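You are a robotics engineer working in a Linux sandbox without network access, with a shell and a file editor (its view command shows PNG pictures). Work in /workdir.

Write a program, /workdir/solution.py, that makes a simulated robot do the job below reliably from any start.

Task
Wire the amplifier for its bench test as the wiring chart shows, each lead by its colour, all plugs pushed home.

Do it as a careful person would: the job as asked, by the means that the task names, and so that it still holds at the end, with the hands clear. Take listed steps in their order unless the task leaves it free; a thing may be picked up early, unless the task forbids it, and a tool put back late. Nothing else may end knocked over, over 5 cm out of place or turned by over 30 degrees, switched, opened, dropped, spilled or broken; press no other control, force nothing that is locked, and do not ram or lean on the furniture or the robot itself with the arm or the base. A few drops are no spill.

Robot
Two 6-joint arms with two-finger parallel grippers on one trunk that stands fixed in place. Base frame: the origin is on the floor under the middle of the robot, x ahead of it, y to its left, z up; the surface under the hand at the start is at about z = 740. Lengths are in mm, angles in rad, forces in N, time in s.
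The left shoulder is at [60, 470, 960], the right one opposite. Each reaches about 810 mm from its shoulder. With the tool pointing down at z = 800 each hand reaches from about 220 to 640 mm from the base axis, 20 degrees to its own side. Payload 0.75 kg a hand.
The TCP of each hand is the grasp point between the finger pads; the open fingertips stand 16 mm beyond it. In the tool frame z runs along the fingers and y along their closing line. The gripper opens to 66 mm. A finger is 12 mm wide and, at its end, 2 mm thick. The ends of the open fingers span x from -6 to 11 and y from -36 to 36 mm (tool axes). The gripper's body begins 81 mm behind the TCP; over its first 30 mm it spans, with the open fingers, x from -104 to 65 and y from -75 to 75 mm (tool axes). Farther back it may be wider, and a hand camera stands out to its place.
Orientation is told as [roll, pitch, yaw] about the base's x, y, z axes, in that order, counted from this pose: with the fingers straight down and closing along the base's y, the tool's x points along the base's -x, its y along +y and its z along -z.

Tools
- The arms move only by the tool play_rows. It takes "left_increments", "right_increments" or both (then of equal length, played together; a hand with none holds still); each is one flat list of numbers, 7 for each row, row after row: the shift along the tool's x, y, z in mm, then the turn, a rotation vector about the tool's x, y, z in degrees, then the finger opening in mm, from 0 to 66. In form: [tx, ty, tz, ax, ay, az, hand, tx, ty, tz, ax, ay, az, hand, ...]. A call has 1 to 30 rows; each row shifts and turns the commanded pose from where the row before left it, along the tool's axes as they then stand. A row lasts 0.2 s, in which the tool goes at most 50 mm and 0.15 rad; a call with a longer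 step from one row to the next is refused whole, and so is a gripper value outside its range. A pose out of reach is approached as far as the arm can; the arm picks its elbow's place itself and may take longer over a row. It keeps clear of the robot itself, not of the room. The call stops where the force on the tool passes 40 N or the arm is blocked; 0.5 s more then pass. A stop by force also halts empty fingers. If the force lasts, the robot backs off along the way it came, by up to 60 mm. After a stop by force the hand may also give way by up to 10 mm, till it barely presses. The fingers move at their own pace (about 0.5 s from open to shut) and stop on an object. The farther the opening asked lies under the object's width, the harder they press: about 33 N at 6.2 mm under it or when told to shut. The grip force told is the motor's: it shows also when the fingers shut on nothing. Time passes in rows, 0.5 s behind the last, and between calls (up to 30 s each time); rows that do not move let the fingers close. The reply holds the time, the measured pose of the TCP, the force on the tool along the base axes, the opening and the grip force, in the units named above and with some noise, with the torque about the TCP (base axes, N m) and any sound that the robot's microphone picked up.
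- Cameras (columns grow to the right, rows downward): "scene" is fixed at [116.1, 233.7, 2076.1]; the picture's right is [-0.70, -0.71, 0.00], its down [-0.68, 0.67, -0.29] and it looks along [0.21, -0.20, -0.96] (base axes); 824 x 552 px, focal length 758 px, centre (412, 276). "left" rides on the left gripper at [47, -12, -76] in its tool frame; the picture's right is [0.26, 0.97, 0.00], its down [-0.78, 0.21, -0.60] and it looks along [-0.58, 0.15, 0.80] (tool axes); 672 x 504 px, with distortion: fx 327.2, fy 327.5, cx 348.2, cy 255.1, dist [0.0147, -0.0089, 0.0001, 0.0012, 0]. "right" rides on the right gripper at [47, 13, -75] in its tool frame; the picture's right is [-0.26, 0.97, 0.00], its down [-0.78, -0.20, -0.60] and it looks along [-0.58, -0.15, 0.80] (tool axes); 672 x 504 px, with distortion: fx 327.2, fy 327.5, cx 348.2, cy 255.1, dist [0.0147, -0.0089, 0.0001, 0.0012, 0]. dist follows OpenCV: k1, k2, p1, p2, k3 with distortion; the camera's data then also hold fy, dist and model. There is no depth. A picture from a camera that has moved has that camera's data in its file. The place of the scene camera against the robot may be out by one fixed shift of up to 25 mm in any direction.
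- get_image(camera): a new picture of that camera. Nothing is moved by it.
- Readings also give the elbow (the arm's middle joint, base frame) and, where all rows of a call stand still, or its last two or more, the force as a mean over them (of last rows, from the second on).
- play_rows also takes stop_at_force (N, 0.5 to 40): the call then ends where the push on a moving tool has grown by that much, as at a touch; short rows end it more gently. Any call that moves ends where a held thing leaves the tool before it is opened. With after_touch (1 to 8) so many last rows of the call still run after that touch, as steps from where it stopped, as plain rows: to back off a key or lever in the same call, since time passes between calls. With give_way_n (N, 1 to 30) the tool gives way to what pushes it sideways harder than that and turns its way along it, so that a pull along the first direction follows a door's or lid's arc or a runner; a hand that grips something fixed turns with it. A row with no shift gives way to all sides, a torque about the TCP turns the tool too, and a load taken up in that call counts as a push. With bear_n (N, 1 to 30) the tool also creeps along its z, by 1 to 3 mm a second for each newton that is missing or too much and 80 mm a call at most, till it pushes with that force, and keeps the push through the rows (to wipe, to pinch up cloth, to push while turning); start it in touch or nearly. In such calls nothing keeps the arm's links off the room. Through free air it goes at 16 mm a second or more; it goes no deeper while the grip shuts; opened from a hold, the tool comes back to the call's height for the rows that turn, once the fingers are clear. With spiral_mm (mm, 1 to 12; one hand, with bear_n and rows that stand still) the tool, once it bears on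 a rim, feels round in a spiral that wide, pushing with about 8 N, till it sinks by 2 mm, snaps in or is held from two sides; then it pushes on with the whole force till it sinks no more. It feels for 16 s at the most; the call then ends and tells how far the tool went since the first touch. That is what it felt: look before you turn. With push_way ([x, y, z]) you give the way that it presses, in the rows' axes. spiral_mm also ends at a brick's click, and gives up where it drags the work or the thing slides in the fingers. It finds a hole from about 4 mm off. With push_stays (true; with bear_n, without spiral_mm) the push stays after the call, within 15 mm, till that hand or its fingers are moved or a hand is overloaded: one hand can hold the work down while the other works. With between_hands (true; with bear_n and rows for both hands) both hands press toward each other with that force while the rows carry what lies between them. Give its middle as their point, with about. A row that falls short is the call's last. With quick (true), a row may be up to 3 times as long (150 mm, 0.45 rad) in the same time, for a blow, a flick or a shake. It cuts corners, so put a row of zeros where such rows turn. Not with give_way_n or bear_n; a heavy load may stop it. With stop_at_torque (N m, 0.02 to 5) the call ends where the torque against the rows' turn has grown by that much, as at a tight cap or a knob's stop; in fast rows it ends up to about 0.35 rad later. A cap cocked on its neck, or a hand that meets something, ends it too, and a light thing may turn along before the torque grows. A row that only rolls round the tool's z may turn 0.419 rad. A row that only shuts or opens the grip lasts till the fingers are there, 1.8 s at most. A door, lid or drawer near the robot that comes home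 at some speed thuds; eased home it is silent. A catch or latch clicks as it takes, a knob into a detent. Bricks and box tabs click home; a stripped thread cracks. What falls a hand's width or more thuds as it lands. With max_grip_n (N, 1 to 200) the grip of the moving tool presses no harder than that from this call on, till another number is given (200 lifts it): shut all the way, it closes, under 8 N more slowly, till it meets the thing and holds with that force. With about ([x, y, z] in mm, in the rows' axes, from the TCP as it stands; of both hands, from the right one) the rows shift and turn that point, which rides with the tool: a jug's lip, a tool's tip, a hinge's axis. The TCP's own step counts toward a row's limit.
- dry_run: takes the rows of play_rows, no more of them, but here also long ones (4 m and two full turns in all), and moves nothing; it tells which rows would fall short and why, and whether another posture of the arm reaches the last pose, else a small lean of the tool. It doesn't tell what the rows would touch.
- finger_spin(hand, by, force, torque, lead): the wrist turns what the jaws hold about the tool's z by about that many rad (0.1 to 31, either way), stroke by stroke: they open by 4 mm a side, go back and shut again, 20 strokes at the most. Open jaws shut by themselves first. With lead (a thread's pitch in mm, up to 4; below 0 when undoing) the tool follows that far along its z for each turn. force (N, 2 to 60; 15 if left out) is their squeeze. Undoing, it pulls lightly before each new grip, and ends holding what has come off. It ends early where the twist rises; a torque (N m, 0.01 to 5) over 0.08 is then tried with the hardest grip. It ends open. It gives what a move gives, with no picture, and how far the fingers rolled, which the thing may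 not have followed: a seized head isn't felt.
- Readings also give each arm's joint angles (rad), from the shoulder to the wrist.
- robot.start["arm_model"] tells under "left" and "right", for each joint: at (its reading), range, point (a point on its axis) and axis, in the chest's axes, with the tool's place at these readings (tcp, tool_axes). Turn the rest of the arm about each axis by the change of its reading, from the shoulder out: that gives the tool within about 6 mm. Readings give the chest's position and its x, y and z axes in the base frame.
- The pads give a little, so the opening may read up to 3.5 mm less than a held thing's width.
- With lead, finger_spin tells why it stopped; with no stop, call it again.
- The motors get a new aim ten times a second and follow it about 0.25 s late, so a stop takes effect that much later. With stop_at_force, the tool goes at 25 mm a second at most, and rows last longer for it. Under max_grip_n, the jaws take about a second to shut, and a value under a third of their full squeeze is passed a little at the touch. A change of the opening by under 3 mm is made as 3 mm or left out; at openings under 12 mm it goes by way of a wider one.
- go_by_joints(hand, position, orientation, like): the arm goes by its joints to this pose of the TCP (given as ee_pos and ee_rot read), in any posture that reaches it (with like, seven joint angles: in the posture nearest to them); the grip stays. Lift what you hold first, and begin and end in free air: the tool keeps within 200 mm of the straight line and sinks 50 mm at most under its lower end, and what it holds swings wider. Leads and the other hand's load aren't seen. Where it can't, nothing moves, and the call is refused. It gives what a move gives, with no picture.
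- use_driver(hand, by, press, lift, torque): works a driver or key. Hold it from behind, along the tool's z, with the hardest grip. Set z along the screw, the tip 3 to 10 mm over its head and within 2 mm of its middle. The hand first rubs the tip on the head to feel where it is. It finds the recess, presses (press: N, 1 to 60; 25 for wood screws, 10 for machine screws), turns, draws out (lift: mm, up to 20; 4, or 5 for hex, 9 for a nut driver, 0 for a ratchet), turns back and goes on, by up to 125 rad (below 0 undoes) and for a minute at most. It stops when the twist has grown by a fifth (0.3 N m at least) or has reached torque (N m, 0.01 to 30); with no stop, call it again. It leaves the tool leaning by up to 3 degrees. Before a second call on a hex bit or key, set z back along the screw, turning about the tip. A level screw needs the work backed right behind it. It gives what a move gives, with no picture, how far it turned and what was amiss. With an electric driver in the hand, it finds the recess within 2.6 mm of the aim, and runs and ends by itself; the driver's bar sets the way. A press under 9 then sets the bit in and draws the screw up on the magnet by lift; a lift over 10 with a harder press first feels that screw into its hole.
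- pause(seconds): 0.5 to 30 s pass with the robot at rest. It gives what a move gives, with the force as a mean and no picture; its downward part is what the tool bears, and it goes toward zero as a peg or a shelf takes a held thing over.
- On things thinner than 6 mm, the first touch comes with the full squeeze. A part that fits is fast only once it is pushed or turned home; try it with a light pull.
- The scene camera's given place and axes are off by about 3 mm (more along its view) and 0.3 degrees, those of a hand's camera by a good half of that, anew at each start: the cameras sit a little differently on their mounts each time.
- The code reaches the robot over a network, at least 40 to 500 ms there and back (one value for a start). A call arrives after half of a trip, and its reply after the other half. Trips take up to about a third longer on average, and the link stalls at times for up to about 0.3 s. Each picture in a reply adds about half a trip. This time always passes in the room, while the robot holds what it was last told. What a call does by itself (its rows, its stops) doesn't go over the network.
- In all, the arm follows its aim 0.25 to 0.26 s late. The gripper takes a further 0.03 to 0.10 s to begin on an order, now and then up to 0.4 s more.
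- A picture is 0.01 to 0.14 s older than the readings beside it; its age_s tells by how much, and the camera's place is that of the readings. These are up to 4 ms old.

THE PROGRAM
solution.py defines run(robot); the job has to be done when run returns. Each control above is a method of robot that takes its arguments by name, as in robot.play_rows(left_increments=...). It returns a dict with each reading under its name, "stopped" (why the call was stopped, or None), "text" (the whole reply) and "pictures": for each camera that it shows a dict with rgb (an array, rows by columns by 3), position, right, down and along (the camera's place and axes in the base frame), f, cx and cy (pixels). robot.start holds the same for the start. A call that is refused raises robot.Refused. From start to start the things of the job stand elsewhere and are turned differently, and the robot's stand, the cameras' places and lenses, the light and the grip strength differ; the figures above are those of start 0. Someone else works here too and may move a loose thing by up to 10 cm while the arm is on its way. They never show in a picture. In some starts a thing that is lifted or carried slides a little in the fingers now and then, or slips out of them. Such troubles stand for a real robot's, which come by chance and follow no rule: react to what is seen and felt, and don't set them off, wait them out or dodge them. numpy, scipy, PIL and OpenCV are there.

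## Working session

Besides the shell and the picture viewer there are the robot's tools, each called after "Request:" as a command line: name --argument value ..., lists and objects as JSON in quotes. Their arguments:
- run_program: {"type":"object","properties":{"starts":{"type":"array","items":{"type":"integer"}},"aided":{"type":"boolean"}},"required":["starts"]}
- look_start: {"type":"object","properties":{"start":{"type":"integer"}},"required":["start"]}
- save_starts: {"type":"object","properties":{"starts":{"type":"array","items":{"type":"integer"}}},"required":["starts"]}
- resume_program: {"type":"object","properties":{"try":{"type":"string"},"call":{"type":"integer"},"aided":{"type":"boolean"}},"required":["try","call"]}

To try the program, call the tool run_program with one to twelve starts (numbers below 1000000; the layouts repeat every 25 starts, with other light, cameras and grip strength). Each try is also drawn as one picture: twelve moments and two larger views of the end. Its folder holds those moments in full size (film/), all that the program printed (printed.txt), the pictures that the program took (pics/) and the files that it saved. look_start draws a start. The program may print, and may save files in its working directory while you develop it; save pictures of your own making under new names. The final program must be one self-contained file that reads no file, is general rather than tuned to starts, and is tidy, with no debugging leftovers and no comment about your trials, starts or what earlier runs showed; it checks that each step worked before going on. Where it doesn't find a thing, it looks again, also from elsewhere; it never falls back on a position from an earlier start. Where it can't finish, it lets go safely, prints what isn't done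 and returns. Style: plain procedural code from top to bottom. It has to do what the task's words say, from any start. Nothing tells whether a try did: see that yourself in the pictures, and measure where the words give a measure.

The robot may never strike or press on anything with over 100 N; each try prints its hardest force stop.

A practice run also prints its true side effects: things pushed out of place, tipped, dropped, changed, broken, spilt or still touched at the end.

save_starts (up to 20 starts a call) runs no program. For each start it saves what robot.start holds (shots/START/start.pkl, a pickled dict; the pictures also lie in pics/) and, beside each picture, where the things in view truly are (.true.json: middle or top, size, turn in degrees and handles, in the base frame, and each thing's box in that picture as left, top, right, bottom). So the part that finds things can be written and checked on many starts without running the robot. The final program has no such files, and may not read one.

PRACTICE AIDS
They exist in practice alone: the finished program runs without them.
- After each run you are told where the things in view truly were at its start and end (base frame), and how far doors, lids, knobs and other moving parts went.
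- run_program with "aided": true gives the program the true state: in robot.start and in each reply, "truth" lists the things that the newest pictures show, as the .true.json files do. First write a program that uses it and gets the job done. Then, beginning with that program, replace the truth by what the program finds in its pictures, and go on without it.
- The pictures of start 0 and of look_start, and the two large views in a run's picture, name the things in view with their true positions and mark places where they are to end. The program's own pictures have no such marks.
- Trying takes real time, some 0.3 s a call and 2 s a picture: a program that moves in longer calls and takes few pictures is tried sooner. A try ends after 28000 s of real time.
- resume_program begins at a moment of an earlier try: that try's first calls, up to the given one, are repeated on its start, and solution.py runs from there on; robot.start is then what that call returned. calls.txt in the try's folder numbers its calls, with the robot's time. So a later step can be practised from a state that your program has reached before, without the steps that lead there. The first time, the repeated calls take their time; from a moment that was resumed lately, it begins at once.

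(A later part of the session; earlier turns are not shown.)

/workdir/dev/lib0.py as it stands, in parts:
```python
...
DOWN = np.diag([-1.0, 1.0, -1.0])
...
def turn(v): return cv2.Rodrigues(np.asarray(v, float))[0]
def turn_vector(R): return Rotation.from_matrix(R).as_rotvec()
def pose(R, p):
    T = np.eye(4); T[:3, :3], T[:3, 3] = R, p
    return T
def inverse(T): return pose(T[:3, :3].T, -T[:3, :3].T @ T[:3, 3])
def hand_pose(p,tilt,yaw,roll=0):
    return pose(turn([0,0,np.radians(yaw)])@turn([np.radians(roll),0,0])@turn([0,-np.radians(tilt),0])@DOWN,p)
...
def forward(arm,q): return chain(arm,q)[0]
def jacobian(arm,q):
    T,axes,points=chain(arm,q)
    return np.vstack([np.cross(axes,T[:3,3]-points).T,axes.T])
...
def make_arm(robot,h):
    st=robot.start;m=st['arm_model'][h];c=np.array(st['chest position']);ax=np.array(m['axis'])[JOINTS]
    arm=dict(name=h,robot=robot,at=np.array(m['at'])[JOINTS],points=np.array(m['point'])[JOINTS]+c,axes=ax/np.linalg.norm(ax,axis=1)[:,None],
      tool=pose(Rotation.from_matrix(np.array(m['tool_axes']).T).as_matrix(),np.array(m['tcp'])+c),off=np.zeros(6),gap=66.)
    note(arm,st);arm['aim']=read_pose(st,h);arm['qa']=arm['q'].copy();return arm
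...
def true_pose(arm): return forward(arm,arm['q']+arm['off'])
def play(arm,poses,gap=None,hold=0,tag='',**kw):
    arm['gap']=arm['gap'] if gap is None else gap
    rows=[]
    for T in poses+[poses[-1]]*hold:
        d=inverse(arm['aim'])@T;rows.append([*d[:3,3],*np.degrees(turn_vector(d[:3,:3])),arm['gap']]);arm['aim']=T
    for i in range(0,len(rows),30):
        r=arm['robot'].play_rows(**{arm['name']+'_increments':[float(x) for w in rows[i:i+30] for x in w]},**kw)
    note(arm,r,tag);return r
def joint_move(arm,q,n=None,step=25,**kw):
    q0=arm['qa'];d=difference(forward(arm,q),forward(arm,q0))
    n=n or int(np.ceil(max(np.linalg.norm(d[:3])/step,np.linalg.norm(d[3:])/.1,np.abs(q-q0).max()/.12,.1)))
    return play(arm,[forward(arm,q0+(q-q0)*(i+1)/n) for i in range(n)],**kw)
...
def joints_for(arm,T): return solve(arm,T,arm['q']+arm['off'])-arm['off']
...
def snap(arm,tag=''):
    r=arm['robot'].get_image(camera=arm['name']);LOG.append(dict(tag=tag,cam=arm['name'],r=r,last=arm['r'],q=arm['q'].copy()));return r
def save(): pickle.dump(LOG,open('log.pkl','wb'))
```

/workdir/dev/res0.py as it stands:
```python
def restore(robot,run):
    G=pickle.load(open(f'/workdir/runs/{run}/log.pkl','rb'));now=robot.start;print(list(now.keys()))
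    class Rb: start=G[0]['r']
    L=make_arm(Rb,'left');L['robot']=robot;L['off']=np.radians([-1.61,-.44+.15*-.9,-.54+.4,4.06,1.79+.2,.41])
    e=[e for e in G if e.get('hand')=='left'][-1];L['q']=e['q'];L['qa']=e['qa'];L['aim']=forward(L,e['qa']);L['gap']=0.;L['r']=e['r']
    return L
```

```bash
cd /workdir; cat > dev/a6.py <<'E'
import sys;exec(open('dev/lib0.py').read())
np.set_printoptions(precision=2,suppress=True,linewidth=220)
G0=pickle.load(open('runs/006_start1/log.pkl','rb'))
class Rb: start=G0[0]['r']
L=make_arm(Rb,'left')
for f in sys.argv[1:]:
  G=pickle.load(open(f,'rb'))
  G=[e for e in G if e.get('hand')=='left'];qp=G[0]['q']
  for e in G:
    h=e['hand'];r=e['r'];J=jacobian(L,e['q']);J[:3]/=1000
    tau=-J.T@np.r_[r[h+'_contact_force'],r[h+'_ft_torque']]
    print(f"{e['tag']:8s}",' | '.join(f'{a:7.1f} {b:6.1f} {c:5.2f}' for a,b,c in zip((e['q']-qp)*1e3,(e['qa']-e['q'])*1e3,tau)));qp=e['q']
E
python3 dev/a6.py runs/006_start1/log.pkl runs/007_start1/log.pkl
```

```text
sync         0.0   -2.5 -0.39 |     0.0   -6.3  2.02 |     0.0    5.9  1.76 |     0.0  -11.1  0.18 |     0.0   -9.9  0.36 |     0.0    3.6 -0.01
stair1      -0.8    3.3 -0.29 |     5.0   -1.3  1.71 |     6.3   -8.4  0.75 |    -9.4    3.4  0.06 |    -7.3    2.4 -0.17 |     8.6    0.1 -0.01
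stair1       4.8    3.5  1.26 |    12.3   -3.7  0.02 |    -2.3  -14.1 -2.70 |    13.6   -5.2 -0.19 |     2.8    4.6 -1.59 |    -1.1    6.2 -0.06
stair1       7.2    1.3  1.07 |     8.9   -2.5 -0.71 |    -6.3  -15.8 -3.24 |    -6.7    6.4 -0.16 |     6.9    2.7 -1.69 |    13.3   -2.2  0.07
stair1       3.1    3.2  1.03 |    10.5   -3.0 -0.30 |   -11.0  -12.8 -2.93 |    11.7   -0.3 -0.11 |     7.1    0.6 -1.64 |     0.3    2.5  0.07
stair1       7.8    0.4  0.41 |     8.8   -1.8 -0.23 |    -3.4  -17.4 -2.44 |    -1.9    6.6 -0.30 |     1.4    4.2 -1.41 |    13.7   -6.2 -0.02
stair1      -0.1    5.6  1.21 |    11.2   -3.0 -0.62 |    -9.6  -15.8 -3.30 |    11.1    0.5 -0.21 |    -0.8   10.0 -1.84 |    -5.7    4.6 -0.00
stair1       7.8    2.7  1.00 |    14.0   -6.9 -0.26 |   -11.7  -12.1 -3.09 |    -1.7    7.2 -0.23 |    11.4    3.6 -1.73 |    15.3   -5.7  0.03
stair1       3.7    4.0  0.81 |     8.5   -5.4 -0.72 |    -9.1  -11.0 -3.30 |    13.7   -1.5 -0.26 |     1.9    6.7 -1.74 |    -3.1    2.3  0.01
stair-1      0.7   -1.6 -0.11 |     1.0  -16.4  0.63 |    -1.3   -1.7  0.18 |    -1.3   -5.2 -0.06 |     1.9   -0.2  0.02 |    -4.0    1.4 -0.03
stair-1     -2.6   -4.1 -0.63 |    -0.8  -25.6  0.85 |     8.0   -1.7  2.37 |   -12.8    2.6  0.15 |    -2.6   -2.6  1.15 |     2.6   -6.2 -0.04
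stair-1     -4.8   -4.2 -0.78 |    -1.2  -34.4 -0.30 |     8.2   -1.9  2.15 |    -5.5    3.1  0.12 |    -3.5   -4.1  1.33 |    -5.2   -6.0 -0.01
stair-1     -7.2   -2.1 -1.44 |    -2.6  -41.8 -0.81 |    11.4   -5.3  2.88 |     0.9   -2.8  0.04 |   -10.6    1.5  1.96 |   -10.0   -0.9 -0.02
stair-1     -5.3   -1.8 -0.55 |    -7.3  -44.5 -0.62 |     3.2   -0.5  2.86 |    -1.2   -6.5  0.23 |     0.4   -3.9  1.75 |    -8.6    2.7 -0.02
stair-1     -3.4   -3.4 -1.40 |    -7.6  -46.9 -0.92 |     7.9   -0.4  2.99 |   -11.7    0.1  0.01 |    -2.6   -6.3  2.05 |     1.1   -3.4 -0.06
stair-1     -5.7   -2.7 -0.56 |    -8.2  -48.7 -0.97 |     1.6    6.0  2.50 |     1.5   -6.4  0.19 |    -1.0  -10.2  1.79 |   -10.0    1.6 -0.02
stair-1     -7.8    0.1 -0.77 |   -14.2  -44.6 -1.06 |    10.0    3.9  2.65 |    -2.2   -9.2  0.20 |    -7.5   -7.7  1.81 |   -10.7    7.4 -0.01
stair1       1.8    3.3  0.03 |    -0.9  -33.7 -0.71 |    -0.3   -3.8  1.24 |     0.9   -5.2  0.16 |    -0.3   -2.4  0.84 |     6.9    5.5 -0.01
stair1       4.8    3.5  0.65 |    -0.3  -23.4 -1.36 |    -2.7   -9.1 -2.46 |     2.3   -2.5 -0.12 |    -1.7    4.3 -1.01 |     1.7    8.8  0.10
stair1       4.6    3.9  0.47 |    -1.1  -12.3 -0.94 |    -1.9  -15.2 -2.30 |     1.9    0.6 -0.20 |     4.0    5.4 -1.01 |    10.7    3.1  0.05
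stair1       5.5    3.5  0.86 |     0.6   -2.9 -0.52 |    -7.0  -16.2 -2.87 |     6.2   -0.6 -0.22 |     4.0    6.3 -1.51 |     8.0    0.1  0.01
stair1       7.1    1.4  0.98 |    12.8   -5.8 -0.79 |   -13.2  -11.1 -3.46 |    -1.4    5.8 -0.23 |     9.8    1.5 -1.81 |     7.3   -2.1  0.06
stair1       1.2    5.2  1.35 |     7.2   -3.0 -0.49 |    -4.4  -14.7 -3.01 |    11.4   -0.6 -0.10 |     1.3    5.2 -1.77 |    -4.4    7.3  0.04
stair1       5.3    4.9  0.86 |    12.3   -5.3  0.36 |   -15.3   -7.5 -2.25 |    10.5   -6.1 -0.07 |     8.4    1.9 -1.48 |     5.5    6.8  0.01
stair1       7.5    2.4  1.05 |     6.9   -2.2 -0.53 |     1.5  -17.0 -2.90 |    -2.2    1.1 -0.24 |    -0.9    7.8 -1.59 |    11.0    0.8 -0.02
above      -30.8   -3.9 -0.90 |   105.5   -6.7 -0.62 |  -285.3   -9.6 -3.01 |   840.8    7.1  0.16 |   118.7    0.0 -2.07 | -2156.2   -7.9  0.05
settle      24.0    1.7 -0.41 |   147.2   -5.1  0.04 |   -82.4  -14.6 -2.80 |    18.1    9.4  0.22 |   -67.1    1.9 -2.24 |    -9.5   -8.0  0.04
settle       0.3   -4.2 -0.26 |     0.4  -33.5 -1.57 |   -17.9   -1.8 -1.68 |     5.7    6.1  0.07 |    12.4   -3.4 -0.61 |    -3.9   -4.3 -0.04
settle      -2.0   -3.6  0.54 |    -0.6  -52.5 -0.70 |    13.3    5.2  2.93 |    -6.4    0.2 -0.12 |    -2.9   -7.6  2.24 |     3.8    2.1  0.04
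settle       3.1    0.3  0.87 |   -21.2  -50.2 -1.95 |     3.8   -9.8  0.73 |     0.2    5.6  0.23 |   -10.9   -0.7  1.06 |     5.2   -3.1  0.05
settle      -3.9   -1.4 -0.32 |    31.0    4.4  2.02 |     1.0  -15.5 -0.82 |    20.3   -4.1  0.02 |   -17.4    3.9 -1.35 |   -26.3    7.0  0.01
settle       0.0    4.1  0.11 |     2.4  -26.0 -0.09 |   -12.8   -8.4 -0.36 |   -15.3    1.5  0.11 |    10.6    0.6 -0.35 |    13.4    3.8  0.05
settle       1.6    3.9  1.43 |     0.3  -26.7  2.96 |    10.9    0.9  3.70 |     7.2    5.9 -0.05 |   -17.2    0.6  1.79 |    -8.0   -3.9 -0.01
settle       1.3    2.4  0.36 |    -0.4  -26.9 -1.45 |   -10.5    0.2 -3.11 |    -2.2   11.2  0.34 |    12.2   -4.6 -1.63 |     0.8   -6.4 -0.03
settle      -2.8   -1.6  0.06 |     5.4   16.4  7.00 |     6.5    4.1  2.69 |    26.6   -6.9 -0.38 |   -19.3    0.2 -0.17 |   -16.7    3.4 -0.03
settle       2.9    1.1 -0.41 |     0.6   18.2  6.20 |    -3.3   -3.8  0.55 |   -14.6  -10.5 -0.27 |     2.3    6.0 -1.29 |     5.5    7.7 -0.02
settle      -0.7   -3.8 -0.61 |    -0.3   26.3 10.12 |     1.5    5.1  5.17 |     3.4  -15.0 -0.70 |    -1.4   -4.3  0.42 |     0.4    8.4  0.09
settle       0.1   -4.9 -0.49 |    -0.0   34.4 11.13 |     0.5   -6.6  3.39 |    -1.3  -18.1 -0.74 |    -2.3   -2.8 -1.36 |     1.0    8.1 -0.00
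close        0.5   -5.4 -1.61 |     2.3   32.2  9.39 |    -5.8   -0.9  1.25 |    -4.5  -13.6 -0.81 |     2.4   -5.2 -2.00 |     8.3   -0.2 -0.13
lift         0.6   -2.2  0.67 |   -75.2  -49.0 -0.63 |     4.1  -13.4  3.15 |   -48.6   -4.5 -0.16 |   115.2   15.9  2.68 |    63.7    7.1 -0.01
carry      -38.2   -3.8 -0.80 |  -249.2  -46.3 -1.27 |   472.3    5.2  2.34 |  -886.7   -1.9  0.11 |  -198.2   -4.7  1.70 |  2100.8    1.1 -0.00
settle     -34.0   -3.7  0.71 |    70.1   -3.5 -0.11 |   -48.9  -14.5 -2.65 |   -20.7    2.1 -0.27 |   -54.4    2.2 -1.56 |     2.0   -8.8 -0.04
settle      -3.2   -0.4  0.08 |    -0.0  -31.5 -1.52 |    -7.7  -15.8 -1.57 |    11.5   -3.8 -0.19 |     7.0    3.3 -0.52 |   -17.6    2.2  0.01
settle       0.8    5.3  0.02 |    -5.6  -43.4 -1.82 |    -1.8  -15.2  0.91 |   -12.0    1.6  0.02 |    -2.2    5.4  0.80 |    16.0   -3.0 -0.07
settle       5.4    2.4 -0.05 |   -13.3  -42.1 -1.54 |    14.9   -8.8  2.34 |     3.1    5.1  0.26 |    -1.4    8.8  1.78 |     3.6  -11.7  0.00
settle      -5.8    0.1  0.08 |    19.7   -4.4  0.03 |    -5.9  -17.2 -2.28 |     5.7    1.7 -0.34 |     3.9    8.4 -1.40 |   -18.1   -2.3 -0.06
settle     -19.5   -1.7  0.41 |    33.2   -8.2  0.01 |   -72.5  -11.3 -2.63 |    27.1   -1.9 -0.27 |    21.5    3.7 -1.43 |   -40.6   -0.6 -0.01
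settle       2.7    1.2  0.01 |     1.0  -37.2  0.33 |     9.1    2.5  2.69 |   -13.1    5.5  0.31 |    -3.3   -4.9  1.28 |     9.9   -6.1 -0.03
settle      -3.4   -0.9 -1.05 |   -16.1  -44.4 -2.53 |     1.5  -10.2 -0.52 |    14.4   -0.5 -0.22 |    -5.0   -1.3  0.34 |   -10.1   -4.2  0.05
settle       0.3    4.4  0.14 |    -7.4  -44.1 -3.38 |    -0.8  -14.1 -1.35 |    -4.5   -4.4 -0.23 |     3.6    3.4  0.22 |     3.5    0.4 -0.01
settle       3.4    2.5  0.02 |    -0.5  -43.3 -3.05 |    -2.3  -15.7 -1.80 |    -9.3    3.4 -0.30 |     3.8   -0.4 -0.34 |     3.8   -7.5 -0.01
settle      -9.6   -4.7  0.77 |    38.1   -9.1 -0.24 |   -38.9   -6.5 -2.92 |    18.7    4.3 -0.23 |     5.7    2.8 -1.65 |   -27.2   -7.8  0.02
settle      -3.9   -2.7 -0.43 |    -0.3  -36.8  0.21 |     8.1    6.7  2.53 |    11.0   -5.7  0.26 |    -1.7   -2.5  1.31 |   -12.4    4.3  0.02
settle       2.5    2.3 -0.15 |    -9.0  -50.5 -1.05 |     3.0    4.7  2.37 |   -11.8   -4.0  0.17 |     3.6    0.9  1.86 |    13.1    3.3 -0.04
settle       0.3   -3.6 -0.32 |   -10.7  -53.5 -2.49 |    -1.1   -6.4 -0.48 |     4.2    0.3 -0.22 |    -3.0   -3.1  0.23 |    -2.8   -0.4 -0.04
settle      -4.2   -0.3 -0.42 |    -7.4  -49.1 -2.17 |     0.6   -7.9 -0.26 |     2.3   -7.6 -0.12 |    -1.5    5.4  0.41 |    -4.8    8.6  0.01
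settle      -6.0   -0.2  0.70 |    33.8   -5.1 -0.22 |   -23.8   -6.2 -3.05 |     9.8   -3.4 -0.16 |    15.2   -1.2 -1.67 |   -12.9    1.7  0.07
settle       1.5    4.0  0.16 |    -0.5  -32.6 -0.51 |     1.0    6.3 -0.19 |    -4.8   -4.8 -0.02 |    -0.3   -9.8  0.03 |     1.0    5.0 -0.01
settle      -0.0    5.1 -0.30 |    -1.6  -49.5 -1.01 |     2.5    4.5  2.59 |     5.1  -11.2  0.28 |    -8.1   -8.0  1.71 |    -3.8   11.7  0.04
settle       2.5    3.7 -0.16 |   -17.3  -49.3 -3.37 |    -1.1   -6.3 -1.77 |    -5.7  -12.0 -0.25 |     9.5   -4.2 -0.14 |    10.0    8.4  0.04
settle      -1.6   -2.6 -0.44 |    -1.3  -47.7 -2.78 |     0.4   -7.3 -1.02 |    -5.5   -7.3 -0.29 |    -1.5  -10.4  0.02 |    -1.5   -3.9 -0.04
x-31         0.0    0.3  0.22 |     0.0    0.1 -0.30 |     0.0  -17.7 -2.10 |     0.0   -0.5 -0.28 |     0.0    5.8 -1.20 |     0.0   -3.9 -0.05
x-29        -0.3   -2.1  0.47 |     7.3   -3.0  0.11 |    -9.6  -16.6 -2.73 |     0.3    2.5 -0.21 |     1.4    7.2 -1.61 |    -1.1   -9.0  0.00
x-27        -4.2   -0.5  0.30 |     4.1   -2.8 -0.32 |    -8.7  -16.4 -3.10 |     6.7   -0.8 -0.31 |     0.5    9.5 -1.64 |   -10.5   -4.6  0.01
x-25        -1.9   -1.2  0.04 |     4.1   -2.6 -0.52 |    -7.7  -17.2 -3.83 |     4.0   -1.5 -0.39 |     3.7    8.6 -2.03 |    -4.2   -6.5  0.04
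x-23        -0.4   -3.4 -0.44 |     2.5   -0.7  0.89 |    -6.5  -19.4 -4.13 |     7.1   -5.2 -0.51 |     7.1    4.5 -2.56 |    -3.8   -8.8 -0.02
x-21         0.7   -6.7 -0.32 |     5.4   -1.7  1.08 |   -12.4  -15.7 -5.37 |     8.3  -10.2 -0.71 |    15.7   -8.2 -3.47 |    -9.1   -5.8 -0.09
x-19         1.0  -10.2 -0.89 |     3.8   -1.1  0.22 |    -3.9  -20.6 -6.28 |    -2.2   -4.8 -0.93 |     3.9   -9.1 -3.73 |     1.7  -13.5 -0.08
x-17        -0.7  -12.0 -0.93 |     6.1   -2.7  0.49 |    -7.2  -22.3 -5.91 |     7.2   -8.7 -0.86 |     2.1   -8.1 -3.60 |    -8.6  -10.9 -0.07
x-15        -0.6  -13.9 -2.15 |    10.1   -8.4 -1.43 |    -9.0  -22.2 -7.48 |     4.2   -9.6 -1.29 |     3.3   -8.2 -3.94 |    -7.3   -9.6 -0.04
x-13        -4.7  -11.7 -1.15 |     5.7   -9.5 -1.04 |   -12.7  -18.5 -7.48 |     5.3  -11.6 -1.14 |     5.1  -10.2 -4.17 |    -8.6   -7.0 -0.07
x-11        -0.8  -13.5 -0.90 |     3.3   -8.3 -0.63 |    -6.4  -21.1 -7.29 |     5.9  -14.3 -1.09 |     6.3  -13.3 -4.23 |    -4.6   -8.3 -0.10
x-9         -0.8  -15.1 -1.68 |     5.3   -9.0 -0.90 |    -6.5  -23.8 -7.99 |     4.3  -15.3 -1.31 |     3.2  -13.2 -4.55 |    -2.8  -11.5 -0.12
x-7         -1.4  -16.2 -1.59 |     7.9  -12.3 -1.70 |   -12.7  -20.3 -9.24 |     8.7  -20.8 -1.46 |    11.0  -20.9 -5.19 |    -9.7   -7.7 -0.10
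x-5         -1.8  -16.9 -1.77 |     3.9  -11.5 -1.62 |    -4.8  -24.8 -9.60 |     6.0  -23.6 -1.59 |     2.8  -20.3 -5.45 |    -5.8   -7.8 -0.17
x-3         -0.6  -18.7 -3.07 |     1.5   -8.3 -1.01 |    -1.4  -32.8 -9.38 |     1.4  -21.8 -1.80 |     0.2  -17.1 -5.38 |    -1.7  -12.0 -0.13
x-1         -1.4  -19.7 -0.32 |     5.5   -9.0  2.40 |   -10.3  -32.0  1.35 |     7.8  -26.4 -0.03 |    10.3  -24.0  0.34 |    -3.4  -14.4 -0.14
x1          -0.2  -22.0  0.29 |    -0.2   -4.0  0.89 |     0.4  -41.9 -1.34 |    -0.1  -23.2 -0.17 |    -0.2  -20.2 -1.05 |    -0.0  -20.2 -0.06
x3          -0.7  -23.7  0.46 |     0.4    0.5 -1.19 |    -2.6  -49.0 -5.64 |     4.8  -24.9 -0.59 |     3.9  -20.5 -3.29 |    -4.1  -21.8 -0.01
x5          -0.5  -25.6 -0.01 |     1.6    3.7 -1.84 |    -5.0  -53.8 -6.88 |     5.1  -26.8 -0.88 |     6.8  -23.6 -3.91 |    -5.4  -22.2 -0.07
```

```bash
cd /workdir; cat > dev/a7.py <<'E'
import sys;exec(open('dev/lib0.py').read())
np.set_printoptions(precision=2,suppress=True,linewidth=220)
G0=pickle.load(open('runs/006_start1/log.pkl','rb'))
class Rb: start=G0[0]['r']
L=make_arm(Rb,'left')
G=[e for e in G0 if e.get('hand')=='left' and 'stair' in e['tag']]+[e for e in pickle.load(open('runs/008_start1/log.pkl','rb')) if e.get('hand')=='left']
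def eul(T): return Rotation.from_matrix(T[:3,:3]@DOWN).as_euler('xyz')
for e in G:
    A=forward(L,e['qa']);M=forward(L,e['q']+np.array([0,0,0,0,0,0]))
    q=e['q'].copy();q[1:3]=e['qa'][1:3];M2=forward(L,q)
    print(f"{e['tag']:8s}",A[:3,3],eul(A)*1e3,' meas ',M[:3,3],eul(M)*1e3,' with j2,j3 as told',M2[:3,3]-A[:3,3],eul(M2)*1e3)
E
python3 dev/a7.py
```

```text
stair1   [467.68 134.97 825.72] [  29.63 -475.55  -97.9 ]  meas  [467.1 138.3 822.7] [  37. -471. -101.]  with j2,j3 as told [1.59 1.06 0.26] [  29.9  -478.39  -97.75]
stair1   [466.17 132.57 822.51] [  29.54 -469.27  -93.4 ]  meas  [463.3 136.9 816.2] [  38. -455.  -98.]  with j2,j3 as told [ 0.94  0.32 -0.1 ] [  25.   -468.38  -92.21]
stair1   [464.61 130.19 819.28] [  29.57 -463.    -88.96]  meas  [461.8 134.9 813.6] [  44. -454.  -97.]  with j2,j3 as told [1.29 0.33 0.43] [  30.44 -467.72  -90.97]
stair1   [463.01 127.83 816.04] [  29.7  -456.74  -84.56]  meas  [460.7 132.7 810.6] [  42. -445.  -89.]  with j2,j3 as told [1.12 1.18 0.  ] [  30.19 -456.76  -83.85]
stair1   [461.38 125.49 812.78] [  29.93 -450.49  -80.2 ]  meas  [458.1 130.  807.1] [  42. -442.  -85.]  with j2,j3 as told [ 1.12 -0.3   0.48] [  27.5  -456.1   -78.71]
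stair1   [459.7  123.17 809.52] [  30.27 -444.26  -75.89]  meas  [458.2 128.1 803.6] [  38. -435.  -82.]  with j2,j3 as told [2.64 0.4  0.35] [  23.85 -448.72  -75.95]
stair1   [457.99 120.88 806.25] [  30.72 -438.04  -71.61]  meas  [456.3 125.7 799.5] [  44. -430.  -75.]  with j2,j3 as told [1.97 0.77 0.48] [  29.42 -443.76  -68.83]
stair1   [456.24 118.6  802.96] [  31.26 -431.84  -67.38]  meas  [454.7 122.5 797. ] [  38. -422.  -70.]  with j2,j3 as told [1.7  0.28 0.13] [  25.38 -433.76  -64.76]
stair-1  [457.99 120.88 806.25] [  30.72 -438.04  -71.61]  meas  [454.7 122.4 796.9] [  42. -422.  -76.]  with j2,j3 as told [-1.16 -0.86 -0.27] [  28.21 -434.98  -70.27]
stair-1  [459.7  123.17 809.52] [  30.27 -444.26  -75.89]  meas  [455.3 125.6 795.7] [  52. -425.  -84.]  with j2,j3 as told [-1.3  -1.02  0.05] [  31.3  -444.79  -75.28]
stair-1  [461.38 125.49 812.78] [  29.93 -450.49  -80.2 ]  meas  [455.9 129.2 794.3] [  60. -424.  -92.]  with j2,j3 as told [-1.39 -0.79  0.03] [  32.73 -450.64  -80.45]
stair-1  [463.01 127.83 816.04] [  29.7  -456.74  -84.56]  meas  [456.4 132.8 792.6] [  61. -421.  -98.]  with j2,j3 as told [-0.9  -1.24 -0.09] [  26.06 -455.92  -83.16]
stair-1  [464.61 130.19 819.28] [  29.57 -463.    -88.96]  meas  [458.3 135.  795.5] [  63. -424. -102.]  with j2,j3 as told [-1.55 -0.31 -0.47] [  29.93 -457.66  -87.89]
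stair-1  [466.17 132.57 822.51] [  29.54 -469.27  -93.4 ]  meas  [459.7 137.6 797.8] [  68. -431. -108.]  with j2,j3 as told [-1.55 -0.22 -0.21] [  33.46 -466.66  -93.01]
stair-1  [467.68 134.97 825.72] [  29.63 -475.55  -97.9 ]  meas  [462.  139.1 801.5] [  66. -435. -110.]  with j2,j3 as told [-2.24  0.49 -0.7 ] [  35.06 -467.45  -96.51]
stair-1  [469.16 137.4  828.92] [  29.82 -481.83 -102.44]  meas  [464.3 142.  806.2] [  63. -442. -115.]  with j2,j3 as told [-1.42  1.03 -0.77] [  33.96 -473.18 -102.17]
stair1   [467.68 134.97 825.72] [  29.63 -475.55  -97.9 ]  meas  [463.8 141.  806.7] [  58. -443. -108.]  with j2,j3 as told [ 0.41  1.54 -0.36] [  30.95 -471.56  -96.06]
stair1   [466.17 132.57 822.51] [  29.54 -469.27  -93.4 ]  meas  [462.8 137.9 807.6] [  52. -445. -108.]  with j2,j3 as told [1.21 0.51 0.03] [  28.46 -469.65  -97.61]
stair1   [464.61 130.19 819.28] [  29.57 -463.    -88.96]  meas  [461.4 136.1 808.5] [  47. -445.  -98.]  with j2,j3 as told [1.75 0.63 0.22] [  26.77 -465.63  -89.1 ]
stair1   [463.01 127.83 816.04] [  29.7  -456.74  -84.56]  meas  [460.3 132.6 809.8] [  38. -445.  -87.]  with j2,j3 as told [1.54 0.2  0.19] [  23.68 -459.18  -80.74]
stair1   [461.38 125.49 812.78] [  29.93 -450.49  -80.2 ]  meas  [459.3 129.6 806.8] [  44. -442.  -87.]  with j2,j3 as told [1.19 0.55 0.35] [  31.35 -454.39  -81.52]
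stair1   [459.7  123.17 809.52] [  30.27 -444.26  -75.89]  meas  [457.9 128.5 803.7] [  42. -433.  -84.]  with j2,j3 as told [2.08 1.08 0.14] [  28.67 -445.99  -78.33]
stair1   [457.99 120.88 806.25] [  30.72 -438.04  -71.61]  meas  [456.8 124.8 801. ] [  38. -426.  -73.]  with j2,j3 as told [ 1.17  1.32 -0.25] [  28.28 -435.22  -68.94]
stair1   [456.24 118.6  802.96] [  31.26 -431.84  -67.38]  meas  [453.4 123.  797.1] [  40. -422.  -73.]  with j2,j3 as told [ 1.48 -0.45  0.3 ] [  25.29 -435.73  -66.88]
back     [475.19 145.3  817.74] [  13.   -500.32  -92.07]  meas  [471.6 153.5 794.7] [  49. -461. -105.]  with j2,j3 as told [ 1.31  3.38 -0.49] [  18.07 -495.04  -90.77]
j3       [475.05 145.24 817.67] [  11.96 -499.56  -90.65]  meas  [470.5 152.9 795.1] [  49. -463. -105.]  with j2,j3 as told [ 0.92  2.25 -0.16] [  17.15 -497.77  -90.28]
j3       [474.91 145.18 817.6 ] [  10.93 -498.81  -89.23]  meas  [470.4 152.9 795.2] [  49. -463. -105.]  with j2,j3 as told [ 1.    2.26 -0.09] [  17.18 -497.72  -90.29]
j3       [474.77 145.12 817.52] [   9.9  -498.05  -87.81]  meas  [470.4 152.8 795.4] [  47. -463. -105.]  with j2,j3 as told [ 1.27  2.1  -0.02] [  15.23 -497.71  -90.32]
j3       [474.63 145.06 817.45] [   8.86 -497.29  -86.4 ]  meas  [470.5 152.8 795.5] [  47. -463. -105.]  with j2,j3 as told [1.41 2.26 0.03] [  15.53 -497.4   -90.46]
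j3       [474.49 145.   817.37] [   7.83 -496.53  -84.98]  meas  [469.1 152.1 795.1] [  40. -456.  -96.]  with j2,j3 as told [-0.04  1.81 -0.67] [   8.98 -489.4   -81.87]
j3       [474.35 144.95 817.3 ] [   6.8  -495.77  -83.57]  meas  [469.2 151.9 795.4] [  38. -457.  -96.]  with j2,j3 as told [ 0.32  1.55 -0.51] [   7.02 -490.36  -81.87]
j3       [474.21 144.89 817.23] [   5.78 -495.01  -82.16]  meas  [469.3 151.8 795.6] [  38. -457.  -96.]  with j2,j3 as told [ 0.36  1.71 -0.49] [   7.61 -489.74  -82.14]
j3       [474.07 144.83 817.15] [   4.75 -494.24  -80.75]  meas  [469.5 151.5 795.8] [  38. -457.  -96.]  with j2,j3 as told [ 0.28  1.88 -0.52] [   8.56 -488.72  -82.59]
j3       [473.92 144.77 817.08] [   3.73 -493.48  -79.34]  meas  [469.5 151.4 796. ] [  37. -457.  -94.]  with j2,j3 as told [ 0.3   1.96 -0.49] [   7.95 -488.18  -80.77]
j3       [473.78 144.71 817.01] [   2.71 -492.71  -77.93]  meas  [468.8 150.7 796.1] [  35. -457.  -94.]  with j2,j3 as told [-0.03  1.08 -0.4 ] [   5.62 -488.44  -80.62]
j3       [473.64 144.64 816.93] [   1.69 -491.95  -76.53]  meas  [468.8 150.6 796.3] [  35. -459.  -94.]  with j2,j3 as told [ 0.3   0.84 -0.11] [   5.23 -490.76  -80.39]
j3       [473.5  144.58 816.86] [   0.67 -491.18  -75.12]  meas  [468.8 150.5 796.4] [  31. -459.  -86.]  with j2,j3 as told [ 0.36  0.88 -0.09] [   1.24 -490.25  -72.4 ]
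j3       [473.36 144.52 816.79] [  -0.35 -490.41  -73.72]  meas  [468.8 150.4 796.6] [  31. -459.  -86.]  with j2,j3 as told [ 0.37  0.97 -0.06] [   1.7  -489.77  -72.61]
j3       [473.22 144.46 816.72] [  -1.36 -489.64  -72.32]  meas  [468.9 150.  797. ] [  28. -460.  -80.]  with j2,j3 as told [0.32 0.92 0.  ] [  -0.63 -489.67  -66.91]
j3       [473.08 144.4  816.64] [  -2.38 -488.86  -70.92]  meas  [468.8 150.  797. ] [  28. -460.  -80.]  with j2,j3 as told [0.43 0.91 0.09] [  -0.76 -489.8   -66.85]
j3       [472.94 144.34 816.57] [  -3.39 -488.09  -69.52]  meas  [468.9 149.9 797.2] [  28. -462.  -80.]  with j2,j3 as told [0.79 0.75 0.37] [  -1.01 -491.98  -66.68]
j3       [472.8  144.28 816.5 ] [  -4.4  -487.32  -68.12]  meas  [468.8 149.8 797.2] [  28. -462.  -80.]  with j2,j3 as told [0.83 0.71 0.44] [  -1.02 -491.98  -66.67]
j3       [472.66 144.22 816.43] [  -5.41 -486.54  -66.73]  meas  [468.2 149.6 797. ] [  23. -459.  -75.]  with j2,j3 as told [0.58 0.36 0.24] [  -6.39 -489.12  -61.58]
j3       [472.52 144.15 816.36] [  -6.42 -485.76  -65.33]  meas  [468.1 149.5 797.2] [  23. -459.  -75.]  with j2,j3 as told [0.57 0.38 0.28] [  -6.05 -488.76  -61.74]
j3       [472.38 144.09 816.28] [  -7.42 -484.98  -63.94]  meas  [467.7 149.2 797.1] [  19. -458.  -69.]  with j2,j3 as told [0.4  0.04 0.26] [ -10.42 -487.77  -55.6 ]
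j3       [472.24 144.03 816.21] [  -8.43 -484.2   -62.55]  meas  [467.6 149.  797.3] [  19. -458.  -69.]  with j2,j3 as told [0.31 0.03 0.29] [  -9.96 -487.29  -55.81]
j3       [472.1  143.97 816.14] [  -9.43 -483.42  -61.16]  meas  [467.5 148.8 797.4] [  19. -458.  -71.]  with j2,j3 as told [ 0.38 -0.13  0.36] [  -9.82 -487.25  -57.88]
j3       [472.24 144.03 816.21] [  -8.43 -484.2   -62.55]  meas  [467.5 148.7 797.6] [  19. -458.  -69.]  with j2,j3 as told [-0.02 -0.05  0.21] [  -9.2  -486.5   -56.17]
j3       [472.38 144.09 816.28] [  -7.42 -484.98  -63.94]  meas  [467.5 148.6 797.7] [  19. -458.  -69.]  with j2,j3 as told [-0.26 -0.11  0.11] [  -8.9  -486.19  -56.31]
j3       [472.52 144.15 816.36] [  -6.42 -485.76  -65.33]  meas  [467.8 148.3 798. ] [  19. -459.  -70.]  with j2,j3 as told [-0.4  -0.18  0.06] [  -8.1  -486.43  -57.66]
j3       [472.66 144.22 816.43] [  -5.41 -486.54  -66.73]  meas  [467.7 148.2 798.1] [  17. -457.  -70.]  with j2,j3 as told [-0.72 -0.25 -0.24] [  -9.55 -483.96  -57.96]
j3       [472.8  144.28 816.5 ] [  -4.4  -487.32  -68.12]  meas  [467.8 148.1 798.2] [  19. -458.  -75.]  with j2,j3 as told [-0.73 -0.44 -0.2 ] [  -7.46 -485.12  -62.98]
j3       [472.94 144.34 816.57] [  -3.39 -488.09  -69.52]  meas  [467.9 148.  798.5] [  19. -459.  -75.]  with j2,j3 as told [-0.84 -0.54 -0.22] [  -7.11 -485.74  -63.12]
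j3       [473.08 144.4  816.64] [  -2.38 -488.86  -70.92]  meas  [467.8 147.8 798.5] [  19. -459.  -75.]  with j2,j3 as told [-1.15 -0.73 -0.3 ] [  -7.   -485.6   -63.17]
j3       [473.22 144.46 816.72] [  -1.36 -489.64  -72.32]  meas  [467.9 147.7 798.6] [  19. -459.  -75.]  with j2,j3 as told [-1.37 -0.72 -0.41] [  -6.57 -485.17  -63.37]
j3       [473.36 144.52 816.79] [  -0.35 -490.41  -73.72]  meas  [468.  147.7 798.8] [  19. -459.  -77.]  with j2,j3 as told [-1.41 -0.77 -0.51] [  -6.24 -484.97  -65.52]
j3       [473.5  144.58 816.86] [   0.67 -491.18  -75.12]  meas  [468.  147.8 798.9] [  19. -459.  -77.]  with j2,j3 as told [-1.51 -0.77 -0.58] [  -6.19 -484.93  -65.54]
j3       [473.64 144.64 816.93] [   1.69 -491.95  -76.53]  meas  [468.1 148.2 799.1] [  23. -460.  -82.]  with j2,j3 as told [-1.45 -0.53 -0.55] [  -2.13 -486.1   -70.55]
j3       [473.78 144.71 817.01] [   2.71 -492.71  -77.93]  meas  [468.1 148.3 799.2] [  24. -461.  -86.]  with j2,j3 as told [-1.27 -0.81 -0.47] [  -1.58 -487.77  -74.31]
j3       [473.92 144.77 817.08] [   3.73 -493.48  -79.34]  meas  [468.2 148.3 799.3] [  24. -461.  -86.]  with j2,j3 as told [-1.41 -0.77 -0.57] [  -1.28 -487.47  -74.45]
j3       [474.07 144.83 817.15] [   4.75 -494.24  -80.75]  meas  [468.2 148.3 799.4] [  24. -461.  -86.]  with j2,j3 as told [-1.58 -0.8  -0.66] [  -1.11 -487.3   -74.53]
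j4       [473.98 145.11 817.09] [   6.11 -493.61  -80.75]  meas  [468.7 148.3 800.1] [  26. -463.  -89.]  with j2,j3 as told [-1.3  -0.77 -0.52] [   2.1  -488.17  -78.06]
j4       [473.89 145.39 817.04] [   7.47 -492.98  -80.74]  meas  [469.5 148.6 800.2] [  28. -466.  -91.]  with j2,j3 as told [-0.45 -0.72 -0.15] [   3.98 -491.39  -79.93]
j4       [473.8  145.67 816.98] [   8.83 -492.35  -80.74]  meas  [469.5 148.6 800.3] [  28. -466.  -91.]  with j2,j3 as told [-0.38 -0.97 -0.11] [   4.15 -491.22  -80.01]
j4       [473.71 145.95 816.92] [  10.19 -491.72  -80.73]  meas  [469.5 148.5 800.5] [  28. -466.  -91.]  with j2,j3 as told [-0.42 -1.22 -0.1 ] [   4.61 -490.73  -80.23]
j4       [473.62 146.23 816.86] [  11.55 -491.09  -80.73]  meas  [469.5 148.6 800.5] [  28. -466.  -91.]  with j2,j3 as told [-0.26 -1.47 -0.03] [   4.49 -490.86  -80.17]
j4       [473.53 146.51 816.81] [  12.9  -490.46  -80.72]  meas  [469.1 149.5 800.3] [  33. -464.  -91.]  with j2,j3 as told [-0.56 -0.86 -0.15] [   9.43 -488.93  -80.19]
j4       [473.44 146.79 816.75] [  14.26 -489.83  -80.71]  meas  [469.1 149.6 800.4] [  33. -464.  -91.]  with j2,j3 as told [-0.43 -1.09 -0.1 ] [   9.48 -488.89  -80.21]
j4       [473.34 147.07 816.7 ] [  15.62 -489.2   -80.7 ]  meas  [469.1 149.7 800.5] [  33. -464.  -91.]  with j2,j3 as told [-0.29 -1.31 -0.05] [   9.52 -488.85  -80.23]
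j4       [473.25 147.35 816.64] [  16.97 -488.57  -80.69]  meas  [469.  149.8 800.4] [  33. -464.  -91.]  with j2,j3 as told [-0.13 -1.66  0.05] [   9.1  -489.29  -80.03]
j4       [473.16 147.63 816.59] [  18.33 -487.94  -80.68]  meas  [468.6 151.2 800.4] [  41. -461.  -89.]  with j2,j3 as told [-0.81 -0.18 -0.25] [  17.98 -485.29  -78.51]
j4       [473.07 147.91 816.53] [  19.68 -487.3   -80.67]  meas  [468.6 151.4 800.5] [  41. -461.  -89.]  with j2,j3 as told [-0.6  -0.37 -0.19] [  17.9  -485.38  -78.47]
j4       [472.98 148.19 816.48] [  21.04 -486.67  -80.65]  meas  [468.6 151.4 800.7] [  41. -461.  -89.]  with j2,j3 as told [-0.57 -0.59 -0.16] [  18.24 -485.03  -78.63]
j4       [472.89 148.47 816.42] [  22.39 -486.04  -80.64]  meas  [468.7 151.4 800.8] [  41. -461.  -89.]  with j2,j3 as told [-0.47 -0.77 -0.14] [  18.54 -484.72  -78.77]
j4       [472.79 148.75 816.37] [  23.75 -485.41  -80.62]  meas  [468.8 151.4 800.9] [  42. -461.  -89.]  with j2,j3 as told [-0.51 -0.82 -0.13] [  20.05 -484.18  -79.01]
j4       [472.7  149.03 816.32] [  25.1  -484.78  -80.61]  meas  [468.3 152.7 800.7] [  47. -459.  -91.]  with j2,j3 as told [-0.42 -0.29 -0.15] [  24.2  -483.21  -80.65]
j4       [472.61 149.31 816.27] [  26.45 -484.15  -80.59]  meas  [468.4 152.7 800.9] [  47. -459.  -91.]  with j2,j3 as told [-0.36 -0.44 -0.14] [  24.67 -482.73  -80.87]
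j0       [472.29 148.89 816.27] [  26.45 -484.15  -81.59]  meas  [468.4 152.7 800.9] [  47. -459.  -91.]  with j2,j3 as told [-0.04 -0.03 -0.14] [  24.67 -482.73  -80.87]
j0       [471.97 148.48 816.27] [  26.45 -484.15  -82.59]  meas  [468.5 152.7 801. ] [  47. -459.  -91.]  with j2,j3 as told [ 0.28  0.48 -0.17] [  24.97 -482.43  -81.01]
j0       [471.65 148.07 816.27] [  26.45 -484.15  -83.59]  meas  [468.6 152.8 801.1] [  47. -461.  -89.]  with j2,j3 as told [0.87 0.82 0.05] [  24.49 -484.78  -78.75]
j0       [471.32 147.66 816.27] [  26.45 -484.15  -84.59]  meas  [468.6 152.7 801.2] [  47. -461.  -89.]  with j2,j3 as told [1.09 1.24 0.02] [  24.78 -484.47  -78.88]
j0       [471.   147.25 816.27] [  26.45 -484.15  -85.59]  meas  [468.2 151.8 801.2] [  45. -461.  -89.]  with j2,j3 as told [ 0.91  0.84 -0.01] [  22.93 -484.25  -78.95]
j0       [470.68 146.84 816.27] [  26.45 -484.15  -86.59]  meas  [468.2 151.8 801.2] [  45. -461.  -89.]  with j2,j3 as told [ 1.24  1.25 -0.01] [  22.93 -484.25  -78.95]
j0       [470.35 146.42 816.27] [  26.45 -484.15  -87.59]  meas  [468.2 151.7 801.3] [  45. -461.  -89.]  with j2,j3 as told [ 1.46  1.66 -0.03] [  23.22 -483.94  -79.09]
j0       [470.03 146.01 816.27] [  26.45 -484.15  -88.59]  meas  [467.5 151.1 801.6] [  45. -461.  -89.]  with j2,j3 as told [ 1.06  1.48 -0.07] [  23.56 -483.5   -79.25]
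j0       [469.71 145.6  816.27] [  26.45 -484.15  -89.59]  meas  [467.4 151.1 801.6] [  45. -461.  -89.]  with j2,j3 as told [ 1.35  1.82 -0.06] [  23.43 -483.62  -79.19]
j0       [469.38 145.19 816.27] [  26.45 -484.15  -90.59]  meas  [466.9 150.  801.6] [  45. -463.  -93.]  with j2,j3 as told [1.32 0.97 0.17] [  22.96 -486.15  -82.93]
j0       [469.71 145.6  816.27] [  26.45 -484.15  -89.59]  meas  [466.6 149.7 801.6] [  47. -462.  -94.]  with j2,j3 as told [0.33 0.62 0.02] [  25.69 -484.4   -84.29]
j0       [470.03 146.01 816.27] [  26.45 -484.15  -88.59]  meas  [466.5 150.  801.6] [  49. -461.  -98.]  with j2,j3 as told [ 0.03  0.38 -0.04] [  27.69 -483.62  -88.3 ]
j0       [470.35 146.42 816.27] [  26.45 -484.15  -87.59]  meas  [466.6 149.9 801.8] [  51. -461.  -99.]  with j2,j3 as told [-0.59  0.27 -0.12] [  30.61 -482.68  -89.73]
j0       [470.68 146.84 816.27] [  26.45 -484.15  -86.59]  meas  [466.6 150.  801.8] [  51. -461.  -99.]  with j2,j3 as told [-0.84 -0.11 -0.1 ] [  30.49 -482.81  -89.67]
j0       [471.   147.25 816.27] [  26.45 -484.15  -85.59]  meas  [466.9 150.2 801.9] [  51. -463.  -99.]  with j2,j3 as told [-0.64 -0.55  0.13] [  29.97 -485.34  -89.4 ]
j0       [471.32 147.66 816.27] [  26.45 -484.15  -84.59]  meas  [467.2 150.3 801.9] [  51. -463.  -99.]  with j2,j3 as told [-0.8  -0.72  0.11] [  30.24 -485.09  -89.52]
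j0       [471.65 148.07 816.27] [  26.45 -484.15  -83.59]  meas  [466.9 150.7 801.6] [  45. -458.  -91.]  with j2,j3 as told [-1.38 -0.76 -0.41] [  24.34 -479.79  -81.66]
j0       [471.97 148.48 816.27] [  26.45 -484.15  -82.59]  meas  [466.9 151.1 801.8] [  45. -458.  -91.]  with j2,j3 as told [-1.47 -1.   -0.4 ] [  24.19 -479.97  -81.59]
j0       [472.29 148.89 816.27] [  26.45 -484.15  -81.59]  meas  [468.  152.1 801.9] [  47. -457.  -91.]  with j2,j3 as told [-1.2   0.12 -0.58] [  27.39 -477.86  -82.16]
j0       [472.61 149.31 816.27] [  26.45 -484.15  -80.59]  meas  [468.1 152.3 802. ] [  47. -457.  -91.]  with j2,j3 as told [-1.38 -0.13 -0.58] [  27.45 -477.82  -82.19]
j0       [472.93 149.72 816.27] [  26.45 -484.15  -79.59]  meas  [469.1 153.4 802.3] [  47. -457.  -87.]  with j2,j3 as told [-0.97  0.84 -0.66] [  28.25 -476.92  -78.56]
j0       [473.25 150.13 816.27] [  26.45 -484.15  -78.59]  meas  [469.2 153.4 802.3] [  47. -457.  -87.]  with j2,j3 as told [-1.26  0.5  -0.67] [  28.38 -476.79  -78.62]
still    [473.25 150.13 816.27] [  26.45 -484.15  -78.59]  meas  [469.3 153.4 802.4] [  47. -457.  -87.]  with j2,j3 as told [-1.26  0.6  -0.7 ] [  28.68 -476.48  -78.76]
still    [473.25 150.13 816.27] [  26.45 -484.15  -78.59]  meas  [469.3 153.4 802.5] [  47. -457.  -87.]  with j2,j3 as told [-1.29  0.63 -0.71] [  28.85 -476.31  -78.83]
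still    [473.25 150.13 816.27] [  26.45 -484.15  -78.59]  meas  [469.4 153.4 802.5] [  47. -457.  -87.]  with j2,j3 as told [-1.26  0.7  -0.72] [  28.98 -476.18  -78.89]
still    [473.25 150.13 816.27] [  26.45 -484.15  -78.59]  meas  [469.4 153.4 802.6] [  47. -457.  -87.]  with j2,j3 as told [-1.29  0.73 -0.74] [  29.15 -476.    -78.97]
```

```bash
cd /workdir; cat dev/crop.py; python3 dev/crop.py v/m1.png 5 6 305 225 370 290 runs/007_start1/pics/{091,094,098,101,105,108,112,115,118,122}_left.png
```

```text
import sys
from PIL import Image, ImageDraw
# usage: crop.py out cols scale x0 y0 x1 y1 files... (coords in upright picture)
out,cols,sc=sys.argv[1],int(sys.argv[2]),float(sys.argv[3]);b=list(map(int,sys.argv[4:8]));fs=sys.argv[8:]
w,h=int((b[2]-b[0])*sc),int((b[3]-b[1])*sc)
M=Image.new('RGB',(w*cols,h*((len(fs)+cols-1)//cols)))
for k,f in enumerate(fs):
    i=Image.open(f).convert('RGB').rotate(180).crop(b).resize((w,h),Image.LANCZOS);ImageDraw.Draw(i).text((3,3),f.split('/')[-1],fill=(255,255,0));M.paste(i,(w*(k%cols),h*(k//cols)))
M.save(out)
```

View /workdir/v/m1.png

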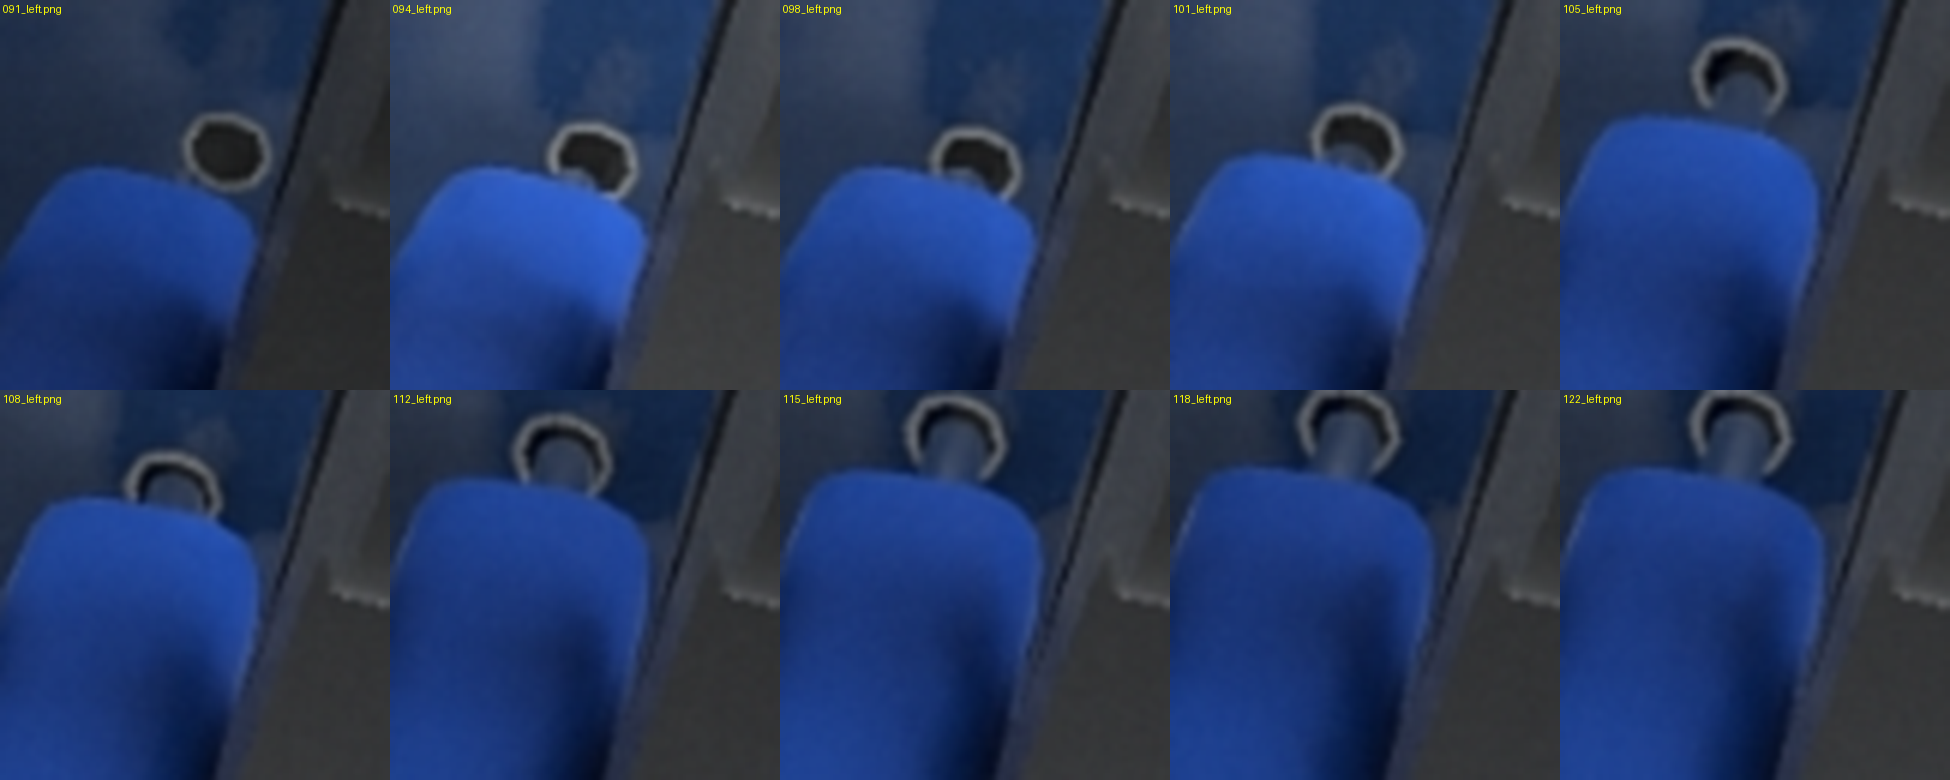

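```bash
cd /workdir; cat > dev/e6.py <<'E'
STIFF=np.array([190,330,385,70,140,20.])
def step(arm,q,F=0,way=None,tag='',n=1,hold=1):
    dq=q-arm['q'];lag=arm['qa']-arm['q']
    J=jacobian(arm,arm['q']);load=(J[:3].T@way)*F/1000/STIFF if F else np.zeros(6)
    was=lag-arm.get('load',0)
    new=np.where(dq>3e-4,arm['lp'],np.where(dq<-3e-4,arm['lm'],was))
    qp=arm['q'].copy();arm['load']=load
    r=joint_move(arm,q+new+load,n=n,hold=hold,tag=tag)
    return r,arm['q']-qp,dq
def learn(arm,moved,dq,g=np.array([.5,.8,.7,.3,.3,.3])):
    lag=arm['qa']-arm['q']-arm['load']
    arm['lp']+=np.where(dq>3e-4,g*(lag-arm['lp']),0);arm['lm']+=np.where(dq<-3e-4,g*(lag-arm['lm']),0)
def run(robot):
    L=restore(robot,'006_start1')
    L['lp']=np.array([2,-4,2,2,2,2])*1e-3;L['lm']=np.array([-2,-46,-15,-2,-2,-2])*1e-3
    G=[e for e in pickle.load(open('/workdir/runs/007_start1/log.pkl','rb')) if e['tag']=='x-27'][0]
    T=forward(L,G['q']+L['off']);S=np.array([550.7,160.9,783.7])
    tip=(inverse(T)@np.r_[S+[-1.5,1.1,-2.4],1])[:3];print(tip)
    way=np.array([1,0,0.]);R0=hand_pose([0,0,0],25.3,.3)[:3,:3]
    def err(): return (true_pose(L)@np.r_[tip,1])[:3]-S
    def aim(x):
        R=true_pose(L)[:3,:3];R=turn(turn_vector(R0@R.T)*.5)@R
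        return joints_for(L,pose(R,S+way*x-R@tip))
    for x in (-14,-11,-9,-7,-5.5,-4,-3,-2,-1):
        r,m,dq=step(L,aim(x),tag=f'x{x}');learn(L,m,dq);print('      tip',err(),L['lp']*1e3,L['lm']*1e3)
    snap(L)
    F=0
    for i in range(26):
        x0=err()[0]
        r,m,dq=step(L,aim(x0+1.2),F,way,tag=f'F{F}');e=err();print('      tip',e)
        if e[0]-x0<.6: F+=2.5
        if i%3==2: snap(L)
        if F>32 or r['stopped']: break
    snap(L)
    play(L,[L['aim']],gap=30,hold=3,tag='open');snap(L)
    save()
E
cat dev/lib0.py dev/res0.py dev/e6.py > solution.py
```

```text
(no output)
```

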